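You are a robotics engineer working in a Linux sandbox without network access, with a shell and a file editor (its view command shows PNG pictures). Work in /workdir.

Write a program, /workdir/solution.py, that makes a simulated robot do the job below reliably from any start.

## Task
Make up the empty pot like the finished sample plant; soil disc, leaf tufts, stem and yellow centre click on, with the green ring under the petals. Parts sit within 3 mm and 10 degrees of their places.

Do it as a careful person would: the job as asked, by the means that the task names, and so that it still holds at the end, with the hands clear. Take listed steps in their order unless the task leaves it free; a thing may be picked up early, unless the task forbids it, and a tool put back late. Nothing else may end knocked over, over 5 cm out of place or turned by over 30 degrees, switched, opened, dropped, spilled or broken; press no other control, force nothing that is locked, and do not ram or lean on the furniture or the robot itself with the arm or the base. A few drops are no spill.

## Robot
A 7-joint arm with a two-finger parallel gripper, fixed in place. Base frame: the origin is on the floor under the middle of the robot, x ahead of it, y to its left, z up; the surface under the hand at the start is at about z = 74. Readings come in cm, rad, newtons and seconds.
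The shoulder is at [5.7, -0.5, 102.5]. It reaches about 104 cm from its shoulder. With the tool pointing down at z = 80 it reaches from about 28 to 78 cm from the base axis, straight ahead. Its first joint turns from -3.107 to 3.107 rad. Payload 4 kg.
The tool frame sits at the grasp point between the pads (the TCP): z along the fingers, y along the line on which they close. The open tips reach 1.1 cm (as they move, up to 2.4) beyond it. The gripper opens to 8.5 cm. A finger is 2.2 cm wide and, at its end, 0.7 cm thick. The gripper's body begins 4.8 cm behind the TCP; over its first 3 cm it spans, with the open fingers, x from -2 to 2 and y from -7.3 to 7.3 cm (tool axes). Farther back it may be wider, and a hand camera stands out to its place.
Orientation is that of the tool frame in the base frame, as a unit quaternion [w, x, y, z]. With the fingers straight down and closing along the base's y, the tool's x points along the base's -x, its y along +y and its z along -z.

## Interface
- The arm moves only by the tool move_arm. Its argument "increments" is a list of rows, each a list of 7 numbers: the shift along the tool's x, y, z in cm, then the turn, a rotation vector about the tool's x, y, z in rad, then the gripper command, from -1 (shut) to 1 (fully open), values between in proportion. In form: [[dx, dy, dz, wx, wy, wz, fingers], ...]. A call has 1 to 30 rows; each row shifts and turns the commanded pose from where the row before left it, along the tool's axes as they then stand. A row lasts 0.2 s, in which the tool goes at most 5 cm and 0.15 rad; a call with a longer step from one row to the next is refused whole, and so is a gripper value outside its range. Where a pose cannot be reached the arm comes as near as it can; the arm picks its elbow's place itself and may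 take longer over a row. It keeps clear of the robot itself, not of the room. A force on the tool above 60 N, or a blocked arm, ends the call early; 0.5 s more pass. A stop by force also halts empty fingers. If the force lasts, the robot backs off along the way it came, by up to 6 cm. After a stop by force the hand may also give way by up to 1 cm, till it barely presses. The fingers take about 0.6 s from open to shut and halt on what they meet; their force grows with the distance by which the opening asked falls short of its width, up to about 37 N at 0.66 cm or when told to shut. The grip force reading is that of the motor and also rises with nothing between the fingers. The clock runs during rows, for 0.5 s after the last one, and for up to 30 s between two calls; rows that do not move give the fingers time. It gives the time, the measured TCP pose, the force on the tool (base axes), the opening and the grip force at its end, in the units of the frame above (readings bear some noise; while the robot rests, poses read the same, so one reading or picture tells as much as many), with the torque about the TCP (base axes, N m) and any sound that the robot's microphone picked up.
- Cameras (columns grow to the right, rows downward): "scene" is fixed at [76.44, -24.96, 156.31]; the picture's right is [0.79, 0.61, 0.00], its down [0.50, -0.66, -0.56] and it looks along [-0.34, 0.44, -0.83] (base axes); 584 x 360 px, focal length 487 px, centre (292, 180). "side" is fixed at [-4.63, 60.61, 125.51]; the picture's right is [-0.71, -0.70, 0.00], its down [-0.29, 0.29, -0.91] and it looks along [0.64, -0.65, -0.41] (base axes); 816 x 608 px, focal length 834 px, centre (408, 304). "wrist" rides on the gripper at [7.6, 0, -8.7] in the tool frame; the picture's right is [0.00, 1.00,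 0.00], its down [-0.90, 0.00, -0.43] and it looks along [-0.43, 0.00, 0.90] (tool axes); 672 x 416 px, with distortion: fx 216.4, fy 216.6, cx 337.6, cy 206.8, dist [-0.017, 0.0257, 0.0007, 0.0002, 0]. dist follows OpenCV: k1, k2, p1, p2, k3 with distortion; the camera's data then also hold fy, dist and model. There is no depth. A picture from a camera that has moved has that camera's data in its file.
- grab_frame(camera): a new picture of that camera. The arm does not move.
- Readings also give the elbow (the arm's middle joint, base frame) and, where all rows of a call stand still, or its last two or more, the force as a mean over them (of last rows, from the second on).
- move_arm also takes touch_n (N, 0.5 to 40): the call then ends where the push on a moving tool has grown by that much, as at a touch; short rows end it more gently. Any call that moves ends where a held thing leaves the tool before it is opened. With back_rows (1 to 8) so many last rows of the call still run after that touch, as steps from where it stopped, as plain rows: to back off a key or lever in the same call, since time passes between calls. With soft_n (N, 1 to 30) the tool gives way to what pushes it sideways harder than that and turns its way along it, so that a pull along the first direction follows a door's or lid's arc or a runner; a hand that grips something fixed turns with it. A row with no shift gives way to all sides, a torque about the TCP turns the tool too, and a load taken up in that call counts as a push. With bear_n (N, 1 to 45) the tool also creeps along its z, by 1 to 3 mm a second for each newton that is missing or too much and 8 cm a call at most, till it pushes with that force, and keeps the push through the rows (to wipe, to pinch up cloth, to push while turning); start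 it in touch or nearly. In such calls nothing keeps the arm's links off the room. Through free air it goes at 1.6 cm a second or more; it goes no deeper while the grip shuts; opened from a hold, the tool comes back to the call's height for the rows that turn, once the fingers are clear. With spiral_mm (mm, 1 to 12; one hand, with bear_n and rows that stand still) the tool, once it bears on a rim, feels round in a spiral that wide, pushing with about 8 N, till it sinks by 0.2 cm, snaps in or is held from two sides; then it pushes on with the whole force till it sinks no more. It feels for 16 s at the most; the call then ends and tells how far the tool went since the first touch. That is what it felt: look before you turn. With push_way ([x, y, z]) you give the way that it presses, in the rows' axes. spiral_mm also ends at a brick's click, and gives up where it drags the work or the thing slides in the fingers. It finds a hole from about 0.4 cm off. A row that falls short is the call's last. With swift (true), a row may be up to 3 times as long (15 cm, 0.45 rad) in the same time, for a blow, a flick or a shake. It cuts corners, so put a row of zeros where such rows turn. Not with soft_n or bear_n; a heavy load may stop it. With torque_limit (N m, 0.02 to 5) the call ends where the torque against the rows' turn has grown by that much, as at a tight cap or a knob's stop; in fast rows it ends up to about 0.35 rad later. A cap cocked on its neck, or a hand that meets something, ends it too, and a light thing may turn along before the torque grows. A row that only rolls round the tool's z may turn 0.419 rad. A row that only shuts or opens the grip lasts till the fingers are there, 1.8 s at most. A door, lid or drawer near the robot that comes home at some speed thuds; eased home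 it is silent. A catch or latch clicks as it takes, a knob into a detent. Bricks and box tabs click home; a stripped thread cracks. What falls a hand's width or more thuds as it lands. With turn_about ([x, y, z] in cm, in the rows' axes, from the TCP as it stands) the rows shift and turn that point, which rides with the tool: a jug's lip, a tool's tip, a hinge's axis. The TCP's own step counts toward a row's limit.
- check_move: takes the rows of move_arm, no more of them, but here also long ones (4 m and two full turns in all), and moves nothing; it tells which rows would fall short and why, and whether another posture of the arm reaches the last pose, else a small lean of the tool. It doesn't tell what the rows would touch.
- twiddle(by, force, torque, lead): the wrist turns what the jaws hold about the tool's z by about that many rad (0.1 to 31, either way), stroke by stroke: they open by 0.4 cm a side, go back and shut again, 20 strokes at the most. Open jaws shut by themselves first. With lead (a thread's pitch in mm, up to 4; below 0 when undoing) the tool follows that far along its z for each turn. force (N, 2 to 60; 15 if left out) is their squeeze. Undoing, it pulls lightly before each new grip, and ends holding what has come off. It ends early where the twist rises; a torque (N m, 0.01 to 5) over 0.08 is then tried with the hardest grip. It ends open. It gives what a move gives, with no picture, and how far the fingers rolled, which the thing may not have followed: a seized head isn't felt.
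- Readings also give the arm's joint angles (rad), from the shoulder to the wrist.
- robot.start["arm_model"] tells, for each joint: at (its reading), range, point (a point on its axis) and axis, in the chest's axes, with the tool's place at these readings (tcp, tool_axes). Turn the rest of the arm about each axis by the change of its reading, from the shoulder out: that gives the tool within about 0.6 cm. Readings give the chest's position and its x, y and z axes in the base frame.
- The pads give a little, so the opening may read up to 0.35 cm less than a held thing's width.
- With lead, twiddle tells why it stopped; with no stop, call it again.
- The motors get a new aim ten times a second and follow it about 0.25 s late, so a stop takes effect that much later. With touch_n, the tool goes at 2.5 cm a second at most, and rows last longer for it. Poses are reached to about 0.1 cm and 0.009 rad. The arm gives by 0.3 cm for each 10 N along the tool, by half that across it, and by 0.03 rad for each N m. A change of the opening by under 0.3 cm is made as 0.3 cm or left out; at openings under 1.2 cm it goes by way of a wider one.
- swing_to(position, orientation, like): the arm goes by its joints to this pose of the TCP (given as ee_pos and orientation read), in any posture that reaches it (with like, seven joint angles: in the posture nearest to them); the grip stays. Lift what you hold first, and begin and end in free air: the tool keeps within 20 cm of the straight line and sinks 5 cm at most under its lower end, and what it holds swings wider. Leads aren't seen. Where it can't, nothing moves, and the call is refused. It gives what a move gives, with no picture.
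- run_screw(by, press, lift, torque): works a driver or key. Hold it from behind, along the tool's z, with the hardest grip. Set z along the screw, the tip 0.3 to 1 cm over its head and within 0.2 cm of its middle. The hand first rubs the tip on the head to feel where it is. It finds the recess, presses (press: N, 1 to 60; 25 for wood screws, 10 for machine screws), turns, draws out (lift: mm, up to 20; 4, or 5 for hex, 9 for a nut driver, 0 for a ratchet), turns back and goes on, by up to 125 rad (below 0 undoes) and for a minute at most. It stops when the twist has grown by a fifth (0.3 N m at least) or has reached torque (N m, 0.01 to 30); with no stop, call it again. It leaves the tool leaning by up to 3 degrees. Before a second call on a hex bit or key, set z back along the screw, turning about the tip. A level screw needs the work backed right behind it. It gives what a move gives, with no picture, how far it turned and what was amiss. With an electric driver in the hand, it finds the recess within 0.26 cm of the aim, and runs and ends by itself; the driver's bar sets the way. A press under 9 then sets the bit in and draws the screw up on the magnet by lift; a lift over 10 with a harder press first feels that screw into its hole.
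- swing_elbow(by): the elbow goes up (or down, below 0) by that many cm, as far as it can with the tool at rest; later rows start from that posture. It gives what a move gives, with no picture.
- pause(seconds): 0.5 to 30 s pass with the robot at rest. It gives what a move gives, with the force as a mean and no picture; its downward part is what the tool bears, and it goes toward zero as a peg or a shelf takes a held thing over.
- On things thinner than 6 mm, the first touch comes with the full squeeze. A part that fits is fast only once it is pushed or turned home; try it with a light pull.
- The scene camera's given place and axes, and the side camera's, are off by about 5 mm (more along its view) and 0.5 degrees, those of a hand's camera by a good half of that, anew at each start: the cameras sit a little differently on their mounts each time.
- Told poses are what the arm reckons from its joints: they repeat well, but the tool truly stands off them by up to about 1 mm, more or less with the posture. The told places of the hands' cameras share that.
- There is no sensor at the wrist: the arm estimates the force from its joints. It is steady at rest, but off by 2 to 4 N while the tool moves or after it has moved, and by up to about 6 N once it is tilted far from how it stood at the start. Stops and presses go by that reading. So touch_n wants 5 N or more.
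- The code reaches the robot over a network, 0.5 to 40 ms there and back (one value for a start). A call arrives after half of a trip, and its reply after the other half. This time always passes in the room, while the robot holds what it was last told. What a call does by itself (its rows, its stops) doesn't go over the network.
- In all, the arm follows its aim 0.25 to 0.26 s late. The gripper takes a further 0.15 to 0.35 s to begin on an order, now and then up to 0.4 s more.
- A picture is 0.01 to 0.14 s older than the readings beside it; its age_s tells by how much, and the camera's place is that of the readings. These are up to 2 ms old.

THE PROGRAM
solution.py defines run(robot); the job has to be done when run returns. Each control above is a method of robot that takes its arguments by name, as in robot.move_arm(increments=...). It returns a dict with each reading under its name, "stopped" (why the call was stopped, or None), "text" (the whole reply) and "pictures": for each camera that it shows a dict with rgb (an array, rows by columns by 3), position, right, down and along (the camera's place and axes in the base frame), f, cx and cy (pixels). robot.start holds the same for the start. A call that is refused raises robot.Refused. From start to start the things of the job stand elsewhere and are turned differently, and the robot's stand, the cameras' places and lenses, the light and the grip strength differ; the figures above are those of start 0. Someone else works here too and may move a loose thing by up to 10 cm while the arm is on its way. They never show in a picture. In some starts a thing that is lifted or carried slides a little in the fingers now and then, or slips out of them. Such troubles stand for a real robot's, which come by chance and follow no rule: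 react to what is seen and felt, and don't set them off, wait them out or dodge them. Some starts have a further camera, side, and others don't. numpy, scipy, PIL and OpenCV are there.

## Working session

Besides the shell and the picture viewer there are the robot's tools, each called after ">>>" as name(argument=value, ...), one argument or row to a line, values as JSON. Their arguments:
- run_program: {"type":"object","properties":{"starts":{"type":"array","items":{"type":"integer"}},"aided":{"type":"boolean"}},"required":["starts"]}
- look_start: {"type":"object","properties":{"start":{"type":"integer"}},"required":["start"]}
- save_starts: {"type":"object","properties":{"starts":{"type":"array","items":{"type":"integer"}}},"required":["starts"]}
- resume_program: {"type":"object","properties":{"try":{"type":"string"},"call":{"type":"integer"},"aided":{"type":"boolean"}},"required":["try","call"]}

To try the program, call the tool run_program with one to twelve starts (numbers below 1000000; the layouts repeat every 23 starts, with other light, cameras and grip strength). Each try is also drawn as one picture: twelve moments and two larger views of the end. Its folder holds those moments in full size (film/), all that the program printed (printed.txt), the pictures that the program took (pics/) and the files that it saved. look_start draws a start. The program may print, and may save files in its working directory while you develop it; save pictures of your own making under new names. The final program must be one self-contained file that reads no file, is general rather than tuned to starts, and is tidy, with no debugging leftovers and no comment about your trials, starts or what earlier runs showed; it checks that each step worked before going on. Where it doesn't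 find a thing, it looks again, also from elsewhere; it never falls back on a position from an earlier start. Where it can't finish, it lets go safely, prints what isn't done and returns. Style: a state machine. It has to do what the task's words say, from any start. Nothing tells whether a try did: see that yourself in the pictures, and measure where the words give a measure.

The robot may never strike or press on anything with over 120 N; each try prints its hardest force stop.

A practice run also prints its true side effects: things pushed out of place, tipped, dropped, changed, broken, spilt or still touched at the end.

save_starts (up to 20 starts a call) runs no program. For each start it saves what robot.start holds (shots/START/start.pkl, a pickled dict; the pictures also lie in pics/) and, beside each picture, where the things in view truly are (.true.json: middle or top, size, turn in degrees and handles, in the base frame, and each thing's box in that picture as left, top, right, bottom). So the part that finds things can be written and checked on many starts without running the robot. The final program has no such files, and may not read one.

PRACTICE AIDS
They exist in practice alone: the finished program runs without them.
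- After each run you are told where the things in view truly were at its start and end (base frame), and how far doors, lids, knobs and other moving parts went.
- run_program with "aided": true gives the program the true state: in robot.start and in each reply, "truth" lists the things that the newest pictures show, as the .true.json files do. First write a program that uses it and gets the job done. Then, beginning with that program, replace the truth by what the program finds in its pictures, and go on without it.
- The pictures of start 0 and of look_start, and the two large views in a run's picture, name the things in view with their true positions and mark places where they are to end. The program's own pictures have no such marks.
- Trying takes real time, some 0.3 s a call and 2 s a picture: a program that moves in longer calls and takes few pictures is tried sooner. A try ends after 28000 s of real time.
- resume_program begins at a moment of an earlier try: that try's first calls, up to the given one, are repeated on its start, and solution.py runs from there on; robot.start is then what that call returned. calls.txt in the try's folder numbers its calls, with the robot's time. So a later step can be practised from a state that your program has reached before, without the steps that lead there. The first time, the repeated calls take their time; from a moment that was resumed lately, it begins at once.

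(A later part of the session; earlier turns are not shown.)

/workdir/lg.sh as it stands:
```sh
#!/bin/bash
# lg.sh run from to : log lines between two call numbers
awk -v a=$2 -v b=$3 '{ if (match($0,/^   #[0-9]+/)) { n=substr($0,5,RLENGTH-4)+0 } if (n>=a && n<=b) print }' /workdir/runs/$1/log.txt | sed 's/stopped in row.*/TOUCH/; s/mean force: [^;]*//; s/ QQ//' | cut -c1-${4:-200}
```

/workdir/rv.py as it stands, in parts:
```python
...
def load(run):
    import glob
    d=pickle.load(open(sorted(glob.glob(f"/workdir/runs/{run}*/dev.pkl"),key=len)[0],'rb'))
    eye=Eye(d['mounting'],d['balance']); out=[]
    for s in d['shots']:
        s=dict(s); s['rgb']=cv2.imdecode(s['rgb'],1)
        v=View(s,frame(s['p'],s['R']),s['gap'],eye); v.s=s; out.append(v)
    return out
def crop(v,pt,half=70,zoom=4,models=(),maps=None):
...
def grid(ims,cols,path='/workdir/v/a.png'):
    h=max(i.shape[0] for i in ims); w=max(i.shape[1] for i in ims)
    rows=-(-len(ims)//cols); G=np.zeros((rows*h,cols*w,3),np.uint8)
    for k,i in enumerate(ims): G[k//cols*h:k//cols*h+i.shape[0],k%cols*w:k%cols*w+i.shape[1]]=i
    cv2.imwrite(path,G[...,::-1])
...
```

```bash
cd /workdir && ./lg.sh 023_start10 262 291 330 | grep -v " pic "; ./lg.sh 023_start5 452 457 330
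```

```text
   #262 1r  [40.93, -15.59, 84.79] F[0.3, -0.4, -0.7] g1.17 q=[0.6, 2.0, -0.4, 0.7, 0.4]  
   #263 1r  [40.93, -15.58, 84.79] F[0.3, -0.5, -0.6] g2.84 q=[0.6, 2.0, -0.4, 0.7, 0.4]  
   #264 2r  [40.86, -15.62, 90.6] F[0.5, -1.8, -0.1] g2.84 q=[0.7, 2.0, -0.3, 0.9, 0.3]  
RESULT stem ok tilt 0 calls 210 264
== inspect leaf tuft t=591.6 call=264
   #265 22r  [60.13, 13.26, 88.66] F[0.3, -0.6, 1.2] g2.84 q=[0.4, 1.3, -0.3, 1.1, 0.2]  
   #267 11r  [63.15, 1.57, 88.54] F[0.7, 1.9, -0.6] g2.84 q=[0.4, 1.3, -0.3, 1.2, 0.4]  
    leaf tuft [64.46  8.06 78.75] lean 0 h0 err [0.06 0.06 0.05] tilt 0
== grasp leaf tuft t=599.5 call=268
   #269 1r  [63.14, 1.6, 88.54] F[0.8, -0.6, 0.4] g5.24 q=[0.4, 1.3, -0.3, 1.2, 0.4]  
   #270 8r  [64.52, 8.0, 85.22] F[0.8, -0.9, 1.1] g5.24 q=[0.4, 1.2, -0.3, 1.1, 0.3]  
      fit n=3 v=1 score 0.75 moved [0.01 0.   0.  ] rot [0. 0. 0.]
   #272 1r  [64.44, 8.08, 85.14] F[1.0, 0.0, 0.0] g5.24 q=[0.4, 1.2, -0.3, 1.1, 0.3]  
   #273 8r {'touch_n': 7} [64.41, 8.08, 82.2] F[0.6, -1.1, 0.5] g5.24 q=[0.4, 1.3, -0.3, 1.1, 0.3]  
   #274 1r  [64.41, 8.08, 82.23] F[0.7, -1.0, 0.6] g3.28 q=[0.4, 1.3, -0.3, 1.1, 0.3]  
   #275 1r  [64.41, 8.08, 82.23] F[0.6, -1.1, 0.6] g3.28 q=[0.4, 1.3, -0.3, 1.1, 0.3]  
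   #276 4r {'touch_n': 25} [64.44, 8.07, 83.69] F[1.2, -0.6, -0.6] g3.28 q=[0.4, 1.2, -0.3, 1.1, 0.3]  
   #277 1r  [64.35, 8.11, 86.13] F[-0.3, -1.1, -0.1] g3.28 q=[0.4, 1.2, -0.3, 1.1, 0.3]  
    held [0.06 0.   7.3 ] [-0. -0. -1.] leaf tuft [64.4   8.12 82.68] lean 0 h59 err [ 0.1   0.02 -0.02] tilt 0
== drop leaf tuft
   #278 19r  [51.12, 21.94, 95.37] F[1.0, -1.2, 1.6] g3.28 q=[1.2, 1.6, -0.1, 1.0, -1.4]  
   #279 1r  [51.12, 21.94, 95.37] F[1.0, -1.2, 1.8] g4.8 q=[1.2, 1.6, -0.1, 1.0, -1.4]  ; heard: thud
   #280 0r {'seconds': 2} [51.12, 21.93, 95.36] F[1.0, -1.2, 1.7] g4.8 q=[1.2, 1.6, -0.1, 1.0, -1.4]  
== recover leaf tuft t=618.7 call=280
   #281 2r  [51.06, 21.91, 100.4] F[0.5, -0.7, 0.1] g4.8 q=[1.2, 1.5, -0.0, 1.1, -1.4]  
== survey leaf tuft t=619.6 call=281
   #282 1r  [51.1, 21.92, 100.29] F[0.5, -1.2, 0.5] g8.51 q=[1.2, 1.6, -0.0, 1.1, -1.4]  
   #283 28r  [38.29, -22.52, 102.03] F[0.0, -1.6, 0.2] g8.51 q=[1.4, 1.9, 0.7, 1.3, -0.1]  
   #285 15r  [58.4, -22.34, 101.95] F[-0.3, -1.2, 0.4] g8.51 q=[1.8, 1.3, 0.8, 1.4, -0.1]  
   #287 18r  [58.19, 4.49, 101.96] F[1.1, -2.1, 0.6] g8.51 q=[1.8, 1.5, 0.8, 1.3, -0.7]  
   #289 18r  [58.31, 27.18, 102.08] F[0.1, -0.9, 0.2] g8.51 q=[1.6, 1.2, 1.2, 1.7, -1.1]  out of reach, approached as far as the arm can: row 14 (row 14: joint 1 at its end (1 is at the shoulder); short by 0.5 cm and 0.0 rad)
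>> survey: the arm fell short of its goal
== recover leaf tuft t=638.5 call=289
   #290 1r  [58.42, 27.01, 103.12] F[0.8, -1.0, -0.2] g8.51 q=[1.6, 1.2, 1.1, 1.6, -1.1]  out of reach, approached as far as the arm can: row 1 (row 1: joint 1 at its end (1 is at the shoulder); short by 0.9 cm and 0.017 rad)
   #291 15r  [58.57, 26.82, 104.12] F[0.2, -1.8, 0.4] g8.51 q=[1.6, 1.2, 1.1, 1.6, -1.1]  out of reach, approached as far as the arm can: row 1 (row 1: joint 1 at its end (1 is at the shoulder); short by 0.9 cm and 0.017 rad)
   #452 18r  [47.64, 5.52, 102.08] F[-1.1, 0.0, 0.9] g8.5 q=[1.7, 1.8, 0.5, 1.1, -0.6]  
   #453 pic 139
   #454 14r  [65.72, 5.39, 102.08] F[0.5, -0.6, 1.3] g8.5 q=[2.0, 1.2, 0.8, 1.4, -0.6]  
   #455 pic 140
   #456 18r  [65.78, 23.16, 101.98] F[-0.7, 0.1, 0.5] g8.5 q=[1.6, 1.0, 1.3, 1.7, -0.9]  out of reach, approached as far as the arm can: row 12 (row 12: joint 1 at its end (1 is at the shoulder); short by 1.6 cm and 0.0 rad)
>> survey: the arm fell short of its goal
== recover  t=937.1 call=456
   #457 1r  [65.81, 23.01, 102.43] F[-0.5, 0.3, 0.9] g8.5 q=[1.6, 1.0, 1.3, 1.7, -0.9]  out of reach, approached as far as the arm can: row 1 (row 1: joint 1 at its end (1 is at the shoulder); short by 1.6 cm and 0.0 rad)
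```

```bash
cd /workdir && ./lg.sh 023_start3 50 68 230; ./lg.sh 023_start3 117 126 230; echo; ./lg.sh 023_start5 296 322 230
```

```text
   #50 9r  [51.92, 12.93, 82.93] F[-0.3, 1.5, 1.0] g8.53 q=[0.6, 1.7, -0.5, 0.9, 0.6]  
   #51 pic 18
    green ring [52.41 19.44 75.89] lean 90 h61 err [0.01 0.04 0.09] tilt 90
== grasp green ring t=154.4 call=51
   #52 1r  [51.9, 12.93, 82.93] F[-0.4, 1.5, 1.1] g3.56 q=[0.6, 1.7, -0.5, 0.9, 0.6]  
   #53 10r  [52.43, 19.48, 80.97] F[2.7, 0.6, 0.5] g3.56 q=[0.5, 1.6, -0.4, 0.9, 0.9]  
   #54 pic 19
      fit n=7 v=1 score 0.81 moved [0.08 0.11 0.  ] rot [0. 0. 0.]
   #55 1r  [52.53, 19.73, 81.01] F[1.8, 0.6, 0.2] g3.56 q=[0.5, 1.6, -0.4, 0.9, 0.9]  
   #56 9r {'touch_n': 7} [52.54, 19.58, 77.88] F[1.2, 0.4, 0.6] g3.56 q=[0.4, 1.6, -0.4, 0.9, 1.0]  TOUCH
>> missed the green ring
   #57 2r  [52.59, 19.61, 83.39] F[0.0, 1.0, 0.7] g3.56 q=[0.5, 1.6, -0.3, 1.0, 0.9]  
== inspect green ring t=164.8 call=57
   #58 10r  [47.43, 23.91, 82.82] F[1.4, 1.7, 0.6] g3.56 q=[0.6, 1.7, -0.5, 0.9, 0.3]  
   #59 pic 20
   #60 9r  [44.2, 16.08, 82.91] F[0.5, -0.2, -0.6] g3.56 q=[0.6, 1.9, -0.5, 0.8, 0.5]  
   #61 pic 21
   #62 9r  [52.04, 12.76, 82.84] F[2.0, -0.4, -0.5] g3.56 q=[0.6, 1.7, -0.5, 0.9, 0.6]  
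   #63 pic 22
    green ring [52.42 19.45 75.9 ] lean 90 h61 err [0.02 0.05 0.1 ] tilt 90
== grasp green ring t=172.3 call=63
   #64 10r  [52.4, 19.6, 81.04] F[0.8, 0.8, 2.3] g3.56 q=[0.5, 1.6, -0.3, 0.9, 0.9]  
   #65 pic 23
      fit n=7 v=1 score 0.81 moved [0.12 0.12 0.  ] rot [0. 0. 0.]
   #66 1r  [52.66, 19.65, 81.04] F[1.4, 1.2, 1.8] g3.56 q=[0.5, 1.6, -0.3, 0.9, 0.9]  
   #67 9r {'touch_n': 7} [52.54, 19.65, 77.87] F[-0.3, -2.4, 3.3] g3.56 q=[0.4, 1.6, -0.4, 0.9, 0.9]  TOUCH
>> missed the green ring
   #68 2r  [52.53, 19.78, 83.38] F[1.7, -0.4, 1.1] g3.56 q=[0.5, 1.5, -0.3, 1.0, 0.9]  
== inspect green ring t=181.8 call=68
   #117 9r  [52.11, 12.81, 82.89] F[2.9, -2.2, 1.4] g3.56 q=[0.6, 1.7, -0.5, 0.9, 0.6]  
   #118 pic 42
    green ring [52.4  19.46 75.9 ] lean 90 h61 err [-0.    0.06  0.1 ] tilt 90
== grasp green ring t=258.0 call=118
   #119 10r  [52.47, 19.55, 81.05] F[2.2, -1.3, 2.1] g3.56 q=[0.4, 1.6, -0.3, 0.9, 0.9]  
   #120 pic 43
      fit n=7 v=1 score 0.81 moved [0.1  0.07 0.  ] rot [0. 0. 0.]
   #121 1r  [52.56, 19.62, 81.07] F[2.3, -1.1, 1.9] g3.56 q=[0.4, 1.6, -0.3, 0.9, 0.9]  
   #122 9r {'touch_n': 7} [52.64, 19.65, 77.82] F[1.9, -0.1, 8.0] g3.6 q=[0.4, 1.6, -0.3, 0.9, 0.9]  
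   #123 1r  [52.77, 19.61, 77.86] F[2.9, -0.9, 7.3] g1.83 q=[0.4, 1.6, -0.3, 0.8, 0.9]  
   #124 1r  [52.77, 19.62, 77.86] F[2.8, -0.8, 7.2] g1.83 q=[0.4, 1.6, -0.3, 0.8, 0.9]  
   #125 4r {'touch_n': 25} [52.59, 19.71, 79.02] F[1.2, 0.7, 1.4] g1.83 q=[0.4, 1.6, -0.3, 0.9, 0.9]  
   #126 1r  [52.62, 19.73, 81.5] F[0.8, 0.4, 0.5] g1.83 q=[0.4, 1.6, -0.3, 0.9, 0.9]  
    held [-0.54  0.    1.97] [ 1.   -0.   -0.07] green ring [52.54 19.58 79.58] lean 90 h61 err [0.04 0.18 0.08] tilt 91
== lay_flat green ring t=270.4 call=126

   #296 pic 83
    stem [52.03 33.66 75.5 ] lean 90 h-28 err [ 0.13 -0.04 -0.  ] tilt 90
== grasp stem t=662.4 call=296
   #297 1r  [53.18, 27.15, 82.16] F[0.1, 0.9, 0.8] g2.85 q=[0.3, 1.5, -0.3, 0.9, 0.3]  
   #298 14r  [55.43, 31.82, 80.98] F[-0.2, 0.8, 1.1] g2.85 q=[0.5, 1.2, -0.6, 1.2, -0.7]  
   #299 pic 84
      fit n=4 v=1 score 0.67 moved [0.4  0.75 0.  ] rot [0. 0. 0.]
   #300 2r  [55.5, 31.77, 83.95] F[0.8, 0.3, 1.1] g2.85 q=[0.5, 1.1, -0.6, 1.3, -0.7]  
== inspect stem t=669.6 call=300
   #301 14r  [46.01, 36.77, 82.2] F[-1.3, 1.4, 0.9] g2.85 q=[0.3, 1.5, -0.3, 0.9, 0.1]  
   #302 pic 85
   #303 9r  [44.8, 28.41, 82.06] F[-0.6, -0.6, 1.0] g2.85 q=[0.3, 1.7, -0.3, 0.8, 0.2]  
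   #304 pic 86
   #305 9r  [53.11, 26.96, 82.11] F[-0.2, -0.4, 0.7] g2.85 q=[0.3, 1.5, -0.3, 0.9, 0.3]  
   #306 pic 87
    stem [52.45 34.43 75.5 ] lean 90 h-29 err [ 0.15 -0.07 -0.  ] tilt 90
== grasp stem t=678.0 call=306
   #307 15r  [55.95, 32.57, 80.96] F[-1.1, 0.7, 0.7] g2.85 q=[0.5, 1.1, -0.6, 1.3, -0.7]  
   #308 pic 88
      fit n=4 v=1 score 0.68 moved [0.01 0.01 0.  ] rot [0. 0. 0.]
   #309 1r  [55.95, 32.57, 80.95] F[-1.0, 0.8, 0.6] g2.85 q=[0.5, 1.1, -0.6, 1.3, -0.7]  
   #310 9r {'touch_n': 7} [55.77, 32.73, 79.97] F[-0.8, 0.5, 3.3] g2.85 q=[0.5, 1.1, -0.6, 1.2, -0.7]  TOUCH
>> missed the stem
   #311 2r  [55.91, 32.62, 85.42] F[-0.3, 0.8, -0.2] g2.85 q=[0.5, 1.1, -0.5, 1.3, -0.7]  
== inspect stem t=686.1 call=311
   #312 15r  [46.44, 37.48, 82.13] F[0.4, -0.4, 0.1] g2.85 q=[0.3, 1.4, -0.3, 0.9, 0.1]  
   #313 pic 89
   #314 9r  [45.2, 29.03, 82.16] F[-1.1, 0.8, 0.4] g2.85 q=[0.3, 1.7, -0.2, 0.8, 0.2]  
   #315 pic 90
   #316 9r  [53.7, 27.87, 82.0] F[-1.3, 0.1, 1.4] g2.85 q=[0.3, 1.4, -0.3, 1.0, 0.3]  
   #317 pic 91
    stem [52.39 34.24 75.5 ] lean 90 h-28 err [ 0.19 -0.06 -0.  ] tilt 90
== grasp stem t=694.6 call=317
   #318 14r  [55.77, 32.42, 80.96] F[-0.1, 0.0, 1.5] g2.85 q=[0.5, 1.1, -0.6, 1.2, -0.7]  
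   #319 pic 92
      fit n=4 v=1 score 0.69 moved [-0.01 -0.01  0.  ] rot [0. 0. 0.]
   #320 1r  [55.82, 32.33, 80.91] F[-0.2, 1.3, 1.0] g2.85 q=[0.5, 1.1, -0.6, 1.3, -0.7]  
   #321 9r {'touch_n': 7} [55.78, 32.45, 80.06] F[-1.9, 1.0, 2.4] g2.81 q=[0.5, 1.1, -0.6, 1.2, -0.7]  TOUCH
>> missed the stem
   #322 2r  [55.86, 32.31, 85.52] F[-0.3, 0.3, 0.3] g2.85 q=[0.5, 1.1, -0.5, 1.3, -0.7]  
== inspect stem t=702.3 call=322
```

```bash
cd /workdir && ./lg.sh 023_start10 291 296 330 | grep -v " pic "; sed -n 289,296p runs/023_start10/calls.txt; python3 -c "
from rv import *
ims=[]
for r,i,p in (('023_start5',87,[52.4,34.4,75.5]),('023_start8',None,[50.2,-3.8,75]),('023_start8',None,[50.2,33.5,75]),('023_start4',None,[60.3,9.4,75.8])):
    V=load(r)
    call={-3.8:153,33.5:260,9.4:483}.get(p[1])
    if call: i=[k for k,v in enumerate(V) if v.s['call']==call][0]
    ims+=[crop(V[k],p,150,1) for k in (i-2,i-1,i)]
grid([cv2.resize(i,(400,400)) for i in ims],3)
"
```

```text
   #291 15r  [58.57, 26.82, 104.12] F[0.2, -1.8, 0.4] g8.51 q=[1.6, 1.2, 1.1, 1.6, -1.1]  out of reach, approached as far as the arm can: row 1 (row 1: joint 1 at its end (1 is at the shoulder); short by 0.9 cm and 0.017 rad)
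   #292 0r  [54.88, 25.16, 122.49] F[0.6, -1.1, 0.6] g8.51 q=[0.1, 1.8, -0.0, 0.5, 0.0]  
== survey leaf tuft t=647.3 call=292
   #293 30r  [37.99, -22.38, 103.49] F[0.3, -1.2, -0.5] g8.51 q=[0.9, 1.8, -0.3, 1.1, 0.9]  
   #294 2r  [37.97, -22.37, 102.06] F[1.2, -2.2, 1.1] g8.51 q=[0.9, 1.9, -0.3, 1.1, 1.0]  
   #296 15r  [58.43, -22.45, 102.04] F[0.9, -1.6, 0.7] g8.51 q=[0.8, 1.3, -0.6, 1.3, 0.8]  
289 638.5 s move_arm
290 639.3 s move_arm
291 640.0 s move_arm
292 647.3 s swing_to
293 653.9 s move_arm
294 654.8 s move_arm
295 654.8 s grab_frame
296 658.4 s move_arm
```

View /workdir/v/a.png

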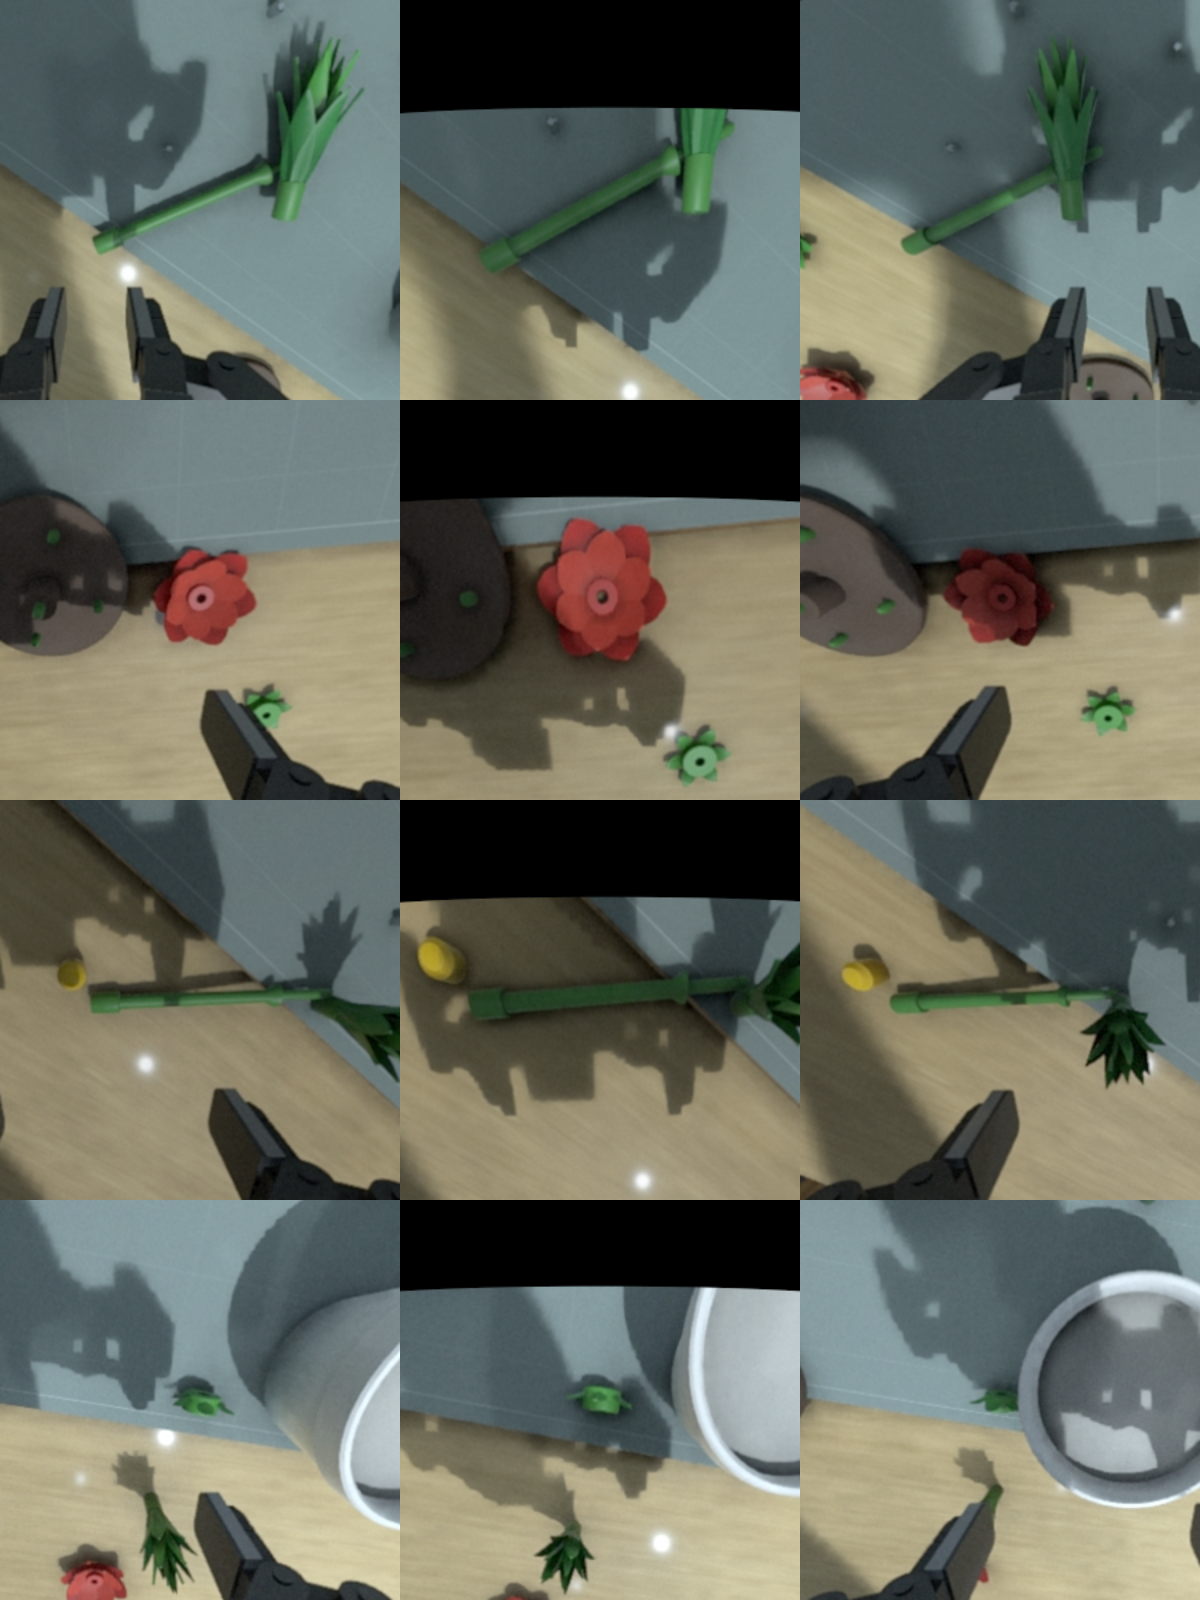

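```bash
cd /workdir && wc -l src/*.py && cat src/a_head.py src/b_hand.py src/c_vision.py
```

```text
   99 src/a_head.py
   61 src/b_hand.py
  173 src/c_vision.py
  145 src/d_parts.py
   56 src/dev_tail.py
   44 src/drop_tail.py
  114 src/e_fit.py
  196 src/f_find.py
  220 src/g_arm.py
  665 src/h_job.py
 1773 total
"""Make up the empty pot like the sample plant.

Everything is measured with the wrist camera: it is calibrated on the finger pads, and
simple solid models of the parts are fitted to colour maps of its pictures.
Lengths are in cm, angles in rad, and poses are 4 x 4 matrices in the base frame.
A part's frame has its origin in the middle of its underside and z along its axis.
"""
from contextlib import suppress
from dataclasses import dataclass, field

import cv2
import numpy as np
from scipy.ndimage import map_coordinates, maximum_filter1d
from scipy.optimize import least_squares
from scipy.spatial.transform import Rotation

TABLE_Z = 74.0
BOARD_Z = 74.9
BOARD_SIZE = np.array([32.0, 84.0])
UP = np.array([0.0, 0.0, 1.0])


# ---------------------------------------------------------------- geometry

def turn(vector):
    return cv2.Rodrigues(np.asarray(vector, float))[0]


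def turn_vector(matrix):
    return Rotation.from_matrix(matrix).as_rotvec()


def frame(position=(0, 0, 0), axes=np.eye(3)):
    pose = np.eye(4)
    pose[:3, :3], pose[:3, 3] = axes, position
    return pose


def place(pose, points):
    return np.asarray(points, float) @ pose[:3, :3].T + pose[:3, 3]


def shifted(pose, shift):
    return frame(shift) @ pose


def seen_from(reference, pose):
    return np.linalg.inv(reference) @ pose


def unit(vector):
    return np.asarray(vector, float) / max(np.linalg.norm(vector), 1e-9)


def wrap(angle):
    return (angle + np.pi) % (2 * np.pi) - np.pi


def level(angle):
    """The horizontal unit vector with this heading."""
    return np.array([np.cos(angle), np.sin(angle), 0.0])


def bearing(vector):
    return np.arctan2(vector[1], vector[0])


def swing(start, end):
    """The shortest rotation vector that takes one direction to another."""
    normal = np.cross(start, end)
    return unit(normal) * np.arctan2(np.linalg.norm(normal), np.dot(start, end))


def lean(pose):
    """The angle between a part's axis and the vertical."""
    return np.arccos(np.clip(pose[2, 2], -1, 1))


def apart(first, second):
    """The horizontal distance between two points."""
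    return np.hypot(first[0] - second[0], first[1] - second[1])


def lathe(*profile, at=(0, 0), sides=20):
    """Points of a convex solid of revolution, from (radius, height) pairs."""
    angles = np.arange(sides) * 2 * np.pi / sides
    return np.vstack([np.c_[at[0] + r * np.cos(angles), at[1] + r * np.sin(angles),
                            np.full(sides, z)] for r, z in profile])


def whorl(first, *outline):
    """Six leaves round the axis; each is given by (radius, half width, height) triples."""
    leaf = np.array([(r, side * w, z) for r, w, z in outline for side in (1, -1)])
    return [leaf @ turn(UP * (first + k * np.pi / 3)).T for k in range(6)]


def box(xs, ys, zs):
    return np.array([(x, y, z) for x in xs for y in ys for z in zs], float)


# ---------------------------------------------------------------- the hand's shape

FULL_GAP = 8.52
PAD_HALF_WIDTH = 0.85


def finger_tip(gap):
    """How far the finger tips reach beyond the TCP at this opening."""
    return 2.4 - 1.3 * (max(gap, 0) / 8.5) ** 2.4


def hand_solids(gap):
    """Convex solids that enclose the fingers, their links and the palm (tool frame)."""
    inner, tip = gap / 2, finger_tip(gap)
    reach = 6.4 + gap / 8.5
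    finger = [
        np.vstack([box((-PAD_HALF_WIDTH, PAD_HALF_WIDTH), (inner, inner + 0.7), (tip,)),
                   box((-1.1, 1.1), (inner, inner + 0.7), (tip - 0.3, tip - 3.9))]),
        np.vstack([box((-1.1, 1.1), (inner, inner + 0.8), (tip - 0.6,)),
                   box((-1.1, 1.1), (inner, inner + 1.4), (tip - 1.2, tip - 3.9))]),
        np.vstack([box((-1.5, 1.5), (inner, inner + 1.9), (tip - 3.3,)),
                   box((-2.0, 2.0), (min(inner, 0.7), inner + 2.3), (-6.0,))]),
        np.vstack([box((-1.4, 1.4), (inner + 1, inner + 2.4), (tip - 3.7,)),
                   box((-1.4, 1.4), (inner + 1, reach), (tip - 5.6 - gap / 8.5, -7.8))]),
    ]
    palm = box((-2.0, 2.0), (-3.8, 3.8), (-4.8, -9.8))
    return finger + [solid * [1, -1, 1] for solid in finger] + [palm]


def hand_points(gap):
    """Points spread over the whole hand, with its camera and wrist (tool frame)."""
    solids = hand_solids(gap) + [
        box((6.5, 10), (-4.5, 4.5), (-8.3, -12)), box((3, 8.5), (-4.5, 4.5), (-11, -18)),
        box((-5.5, -3), (-1.6, 1.6), (-8, -12)), lathe((3.8, -9.8), (3.8, -13), sides=10),
        lathe((4.7, -13), (4.7, -22), sides=10), lathe((4.7, -22), (4.7, -31), sides=6)]
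    points = np.vstack([(a[:, None] * share + a[None] * (1 - share)).reshape(-1, 3)
                        for a in solids for share in (1, 0.8, 0.5)])
    sparse = points[np.unique(np.round(points / 1.2), axis=0, return_index=True)[1]]
    return np.vstack(hand_solids(gap) + [sparse])


def distances(points, posts):
    """How far each point is beside and above each post (x, y, radius, top) that is near."""
    posts = np.reshape(posts, (-1, 4))
    low, high = points.min(axis=0), points.max(axis=0)
    reach = posts[:, 2:3] + 3
    posts = posts[np.all((posts[:, :2] > low[:2] - reach) & (posts[:, :2] < high[:2] + reach), axis=1)]
    points = points[points[:, 2] < np.max(posts[:, 3], initial=0) + 3]
    beside = np.hypot(points[:, :1] - posts[:, 0], points[:, 1:2] - posts[:, 1]) - posts[:, 2]
    return beside, points[:, 2:] - posts[:, 3]


def clearance(points, posts):
    return np.min(np.maximum(*distances(points, posts)), initial=3.0)


def rise_needed(points, posts, margin):
    beside, above = distances(points, posts)
    return np.max((margin - above)[beside < margin], initial=0.0)


# ---------------------------------------------------------------- pictures

WOOD_CHROMA = np.array([0.15, -0.50])

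# Outlines in the plane (ln R/G, ln B/G) once the wood is balanced, and their edges' softness.
COLOURS = {
    'green': ([(0.0, -0.52), (-0.18, -0.28), (-1.5, -0.28), (-1.5, -2.4), (-0.9, -2.4), (-0.2, -0.95)], 0.05),
    'red': ([(0.48, 0.4), (2.4, 0.4), (2.4, -0.95), (0.8, -0.8), (0.48, -0.55)], 0.10),
    'yellow': ([(0.05, -0.70), (0.5, -0.70), (0.7, -1.2), (0.7, -2.4), (0.05, -2.4)], 0.05),
    'drab': ([(-0.08, 0.02), (0.42, 0.02), (0.42, -0.42), (0.1, -0.37), (-0.08, -0.22)], 0.02),
    'lime': ([(0.0, -0.75), (0.0, -2.8), (-0.6, -2.8), (-0.2, -0.95)], 0.03),
    'blue': ([(-0.1, 0.06), (-0.1, 0.95), (-1.5, 0.95), (-1.5, 0.06)], 0.04),
    'board': ([(-0.075, -0.04), (-0.27, -0.04), (-0.27, -0.25), (-0.075, -0.27)], 0.015),
    'wood': ([(0.05, -0.39), (0.28, -0.39), (0.28, -0.68), (0.05, -0.68)], 0.02),
}


def colour_table(outline, softness):
    table = np.zeros((400, 450), np.float32)
    cv2.fillPoly(table, [np.int32(np.round((np.array(outline) + [2, 3]) * 100))], 1)
    return cv2.GaussianBlur(table, (0, 0), softness * 100)


COLOUR_TABLES = {name: colour_table(*entry) for name, entry in COLOURS.items()}


def chroma(rgb):
    logs = np.log(cv2.GaussianBlur(rgb.astype(np.float32), (0, 0), 0.7) + 4)
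    return logs[..., [0, 2]] - logs[..., [1]]


def white_balance(rgb):
    """The shift of chroma that gives the table's wood its usual colour."""
    pixels = chroma(rgb)[rgb[..., 1] > 40]
    wood = np.array([0.12, -0.40])
    for reach in (0.2, 0.12, 0.08, 0.08):
        near = pixels[np.all(np.abs(pixels - wood) < [0.7 * reach, reach], axis=1)]
        if len(near):
            wood = np.median(near, axis=0)
    return WOOD_CHROMA - wood


def fill_highlights(colour_map):
    """Make each small patch of a colour map convex, as gloss leaves gaps in it."""
    for contour in cv2.findContours(np.uint8(colour_map > 0.7), cv2.RETR_EXTERNAL, cv2.CHAIN_APPROX_SIMPLE)[0]:
        if 30 < cv2.contourArea(cv2.convexHull(contour)) < 1200:
            cv2.fillConvexPoly(colour_map, cv2.convexHull(contour), 1)


@dataclass
class Eye:
    """What has been learnt of the wrist camera: its true mounting and its colour cast."""
    mounting: np.ndarray = field(default_factory=lambda: np.eye(4))
    balance: np.ndarray = None


class View:
    """An undistorted wrist picture, with the pose and opening of the hand that took it."""

    def __init__(self, picture, tool, gap, eye):
        self.tool, self.gap, self.eye = tool, gap, eye
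        self.told = frame(picture['position'],
                          np.array([picture['right'], picture['down'], picture['along']]).T)
        self.lens = np.array([[picture['f'], 0, picture['cx']],
                              [0, picture.get('fy', picture['f']), picture['cy']], [0, 0, 1]])
        distortion = np.array(picture.get('dist', np.zeros(5)), float)
        raw = np.ascontiguousarray(picture['rgb'], np.uint8)
        self.rgb = cv2.undistort(raw, self.lens, distortion)
        self.size = np.array(raw.shape[1::-1])
        self.free = cv2.undistort(np.ones(raw.shape[:2], np.float32), self.lens, distortion)
        hand = self.outline([place(tool, solid) for solid in hand_solids(gap)], 1)
        self.free = np.uint8(self.free > 0.99) * (1 - hand)
        self.load = None
        self.maps = {}

    @property
    def camera(self):
        return self.told @ self.eye.mounting

    def matrix(self, mounting=None):
        camera = self.camera if mounting is None else self.told @ mounting
        return self.lens @ np.linalg.inv(camera)[:3]

    def project(self, points, mounting=None):
        return project(self.matrix(mounting), points)

    def ray(self, pixel):
        return unit(self.camera[:3, :3] @ np.linalg.solve(self.lens, [pixel[0], pixel[1], 1]))

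    def colour(self, name):
        """How much each pixel looks like this colour, from 0 to 1."""
        if name == 'hole':
            grey = cv2.GaussianBlur(np.float32(self.rgb.max(axis=2)), (0, 0), 0.7) + 4
            round_about = cv2.morphologyEx(grey, cv2.MORPH_CLOSE, cv2.getStructuringElement(cv2.MORPH_ELLIPSE, (15, 15)))
            return np.clip((0.88 - grey / round_about) / 0.25, 0, 1)
        if name not in self.maps:
            index = np.float32((chroma(self.rgb) + self.eye.balance + [2, 3]) * 100)
            self.maps[name] = cv2.remap(COLOUR_TABLES[name], index, None, cv2.INTER_LINEAR)
            if name == 'yellow':
                fill_highlights(self.maps[name])
        return self.maps[name]

    def outline(self, solids, margin):
        """A mask of the pixels that these solids cover, widened by a margin in pixels."""
        mask = np.zeros(self.size[::-1], np.uint8)
        matrix = self.matrix()
        for solid in solids:
            if np.max(solid @ matrix[2, :3] + matrix[2, 3]) > 1:
                fill(mask, project(matrix, solid), 1)
        return cv2.dilate(mask, np.ones((2 * margin + 1, 2 * margin + 1), np.uint8))


def project(matrix, points):
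    pixels = np.asarray(points, float) @ matrix[:, :3].T + matrix[:, 3]
    return pixels[..., :2] / np.maximum(pixels[..., 2:], 0.5)


def fill(canvas, pixels, value):
    corners = np.int32(np.round(np.clip(pixels, -20000, 20000) * 16))
    cv2.fillConvexPoly(canvas, cv2.convexHull(corners), value, shift=4)


def sample(image, pixels):
    return map_coordinates(image, [pixels[..., 1], pixels[..., 0]], order=1, mode='nearest')


def mounting_of(vector):
    return frame(vector[:3], turn(vector[3:]))


# Edges of an open finger pad that stand out against the table: ends and number of samples.
PAD_EDGES = [((0.82, 4.4, 1.1), (0.82, 4.8, 1.1), 6),
             ((0.7, 4.265, 1.1), (-0.7, 4.265, 1.1), 12),
             ((-1.1, 4.265, 0.7), (-1.1, 4.265, -2.2), 20)]


def calibrate(views):
    """The camera's true mounting, from the open pads in views with different backgrounds."""
    view = views[0]
    grey = cv2.GaussianBlur(np.mean([v.rgb[..., 0] for v in views], axis=0), (0, 0), 0.7)
    points, normals = [], []
    for side in ([1, 1, 1], [1, -1, 1]):
        middle = view.project(place(view.tool, np.multiply([0, 4.5, -0.5], side)), np.eye(4))
        for start, end, count in PAD_EDGES:
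            edge = place(view.tool, np.linspace(start, end, count) * side)
            pixels = view.project(edge, np.eye(4))
            normal = unit((pixels[-1] - pixels[0])[::-1] * [1, -1])
            points.append(edge)
            normals += [normal * np.sign(normal @ (pixels[0] - middle))] * count
    points, normals = np.vstack(points), np.array(normals)

    def contrast(shift):
        pixels = view.project(points, frame(shift))
        outer, inner = sample(grey, pixels + normals), sample(grey, pixels - normals)
        return np.sum((outer - inner) / (outer + inner + 10))

    across = np.arange(-1, 1.01, 0.08)
    error = np.r_[max(box(across, across, np.arange(-0.9, 0.91, 0.3)), key=contrast), 0, 0, 0]
    offsets = np.arange(-3, 3.01, 0.1)
    for _ in range(3):
        pixels = view.project(points, mounting_of(error))
        steps = [sample(grey, pixels + normals * (t + 1)) - sample(grey, pixels + normals * (t - 1))
                 for t in offsets]
        found = pixels + normals * offsets[np.argmax(steps, axis=0), None]

        def misfit(x):
            off = np.sum((view.project(points, mounting_of(x)) - found) * normals, axis=1)
            return np.r_[off / 0.5, x[:3] / 0.3, x[3:] / 0.002]

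        error = least_squares(misfit, error, loss='soft_l1').x
    return mounting_of(error)
```

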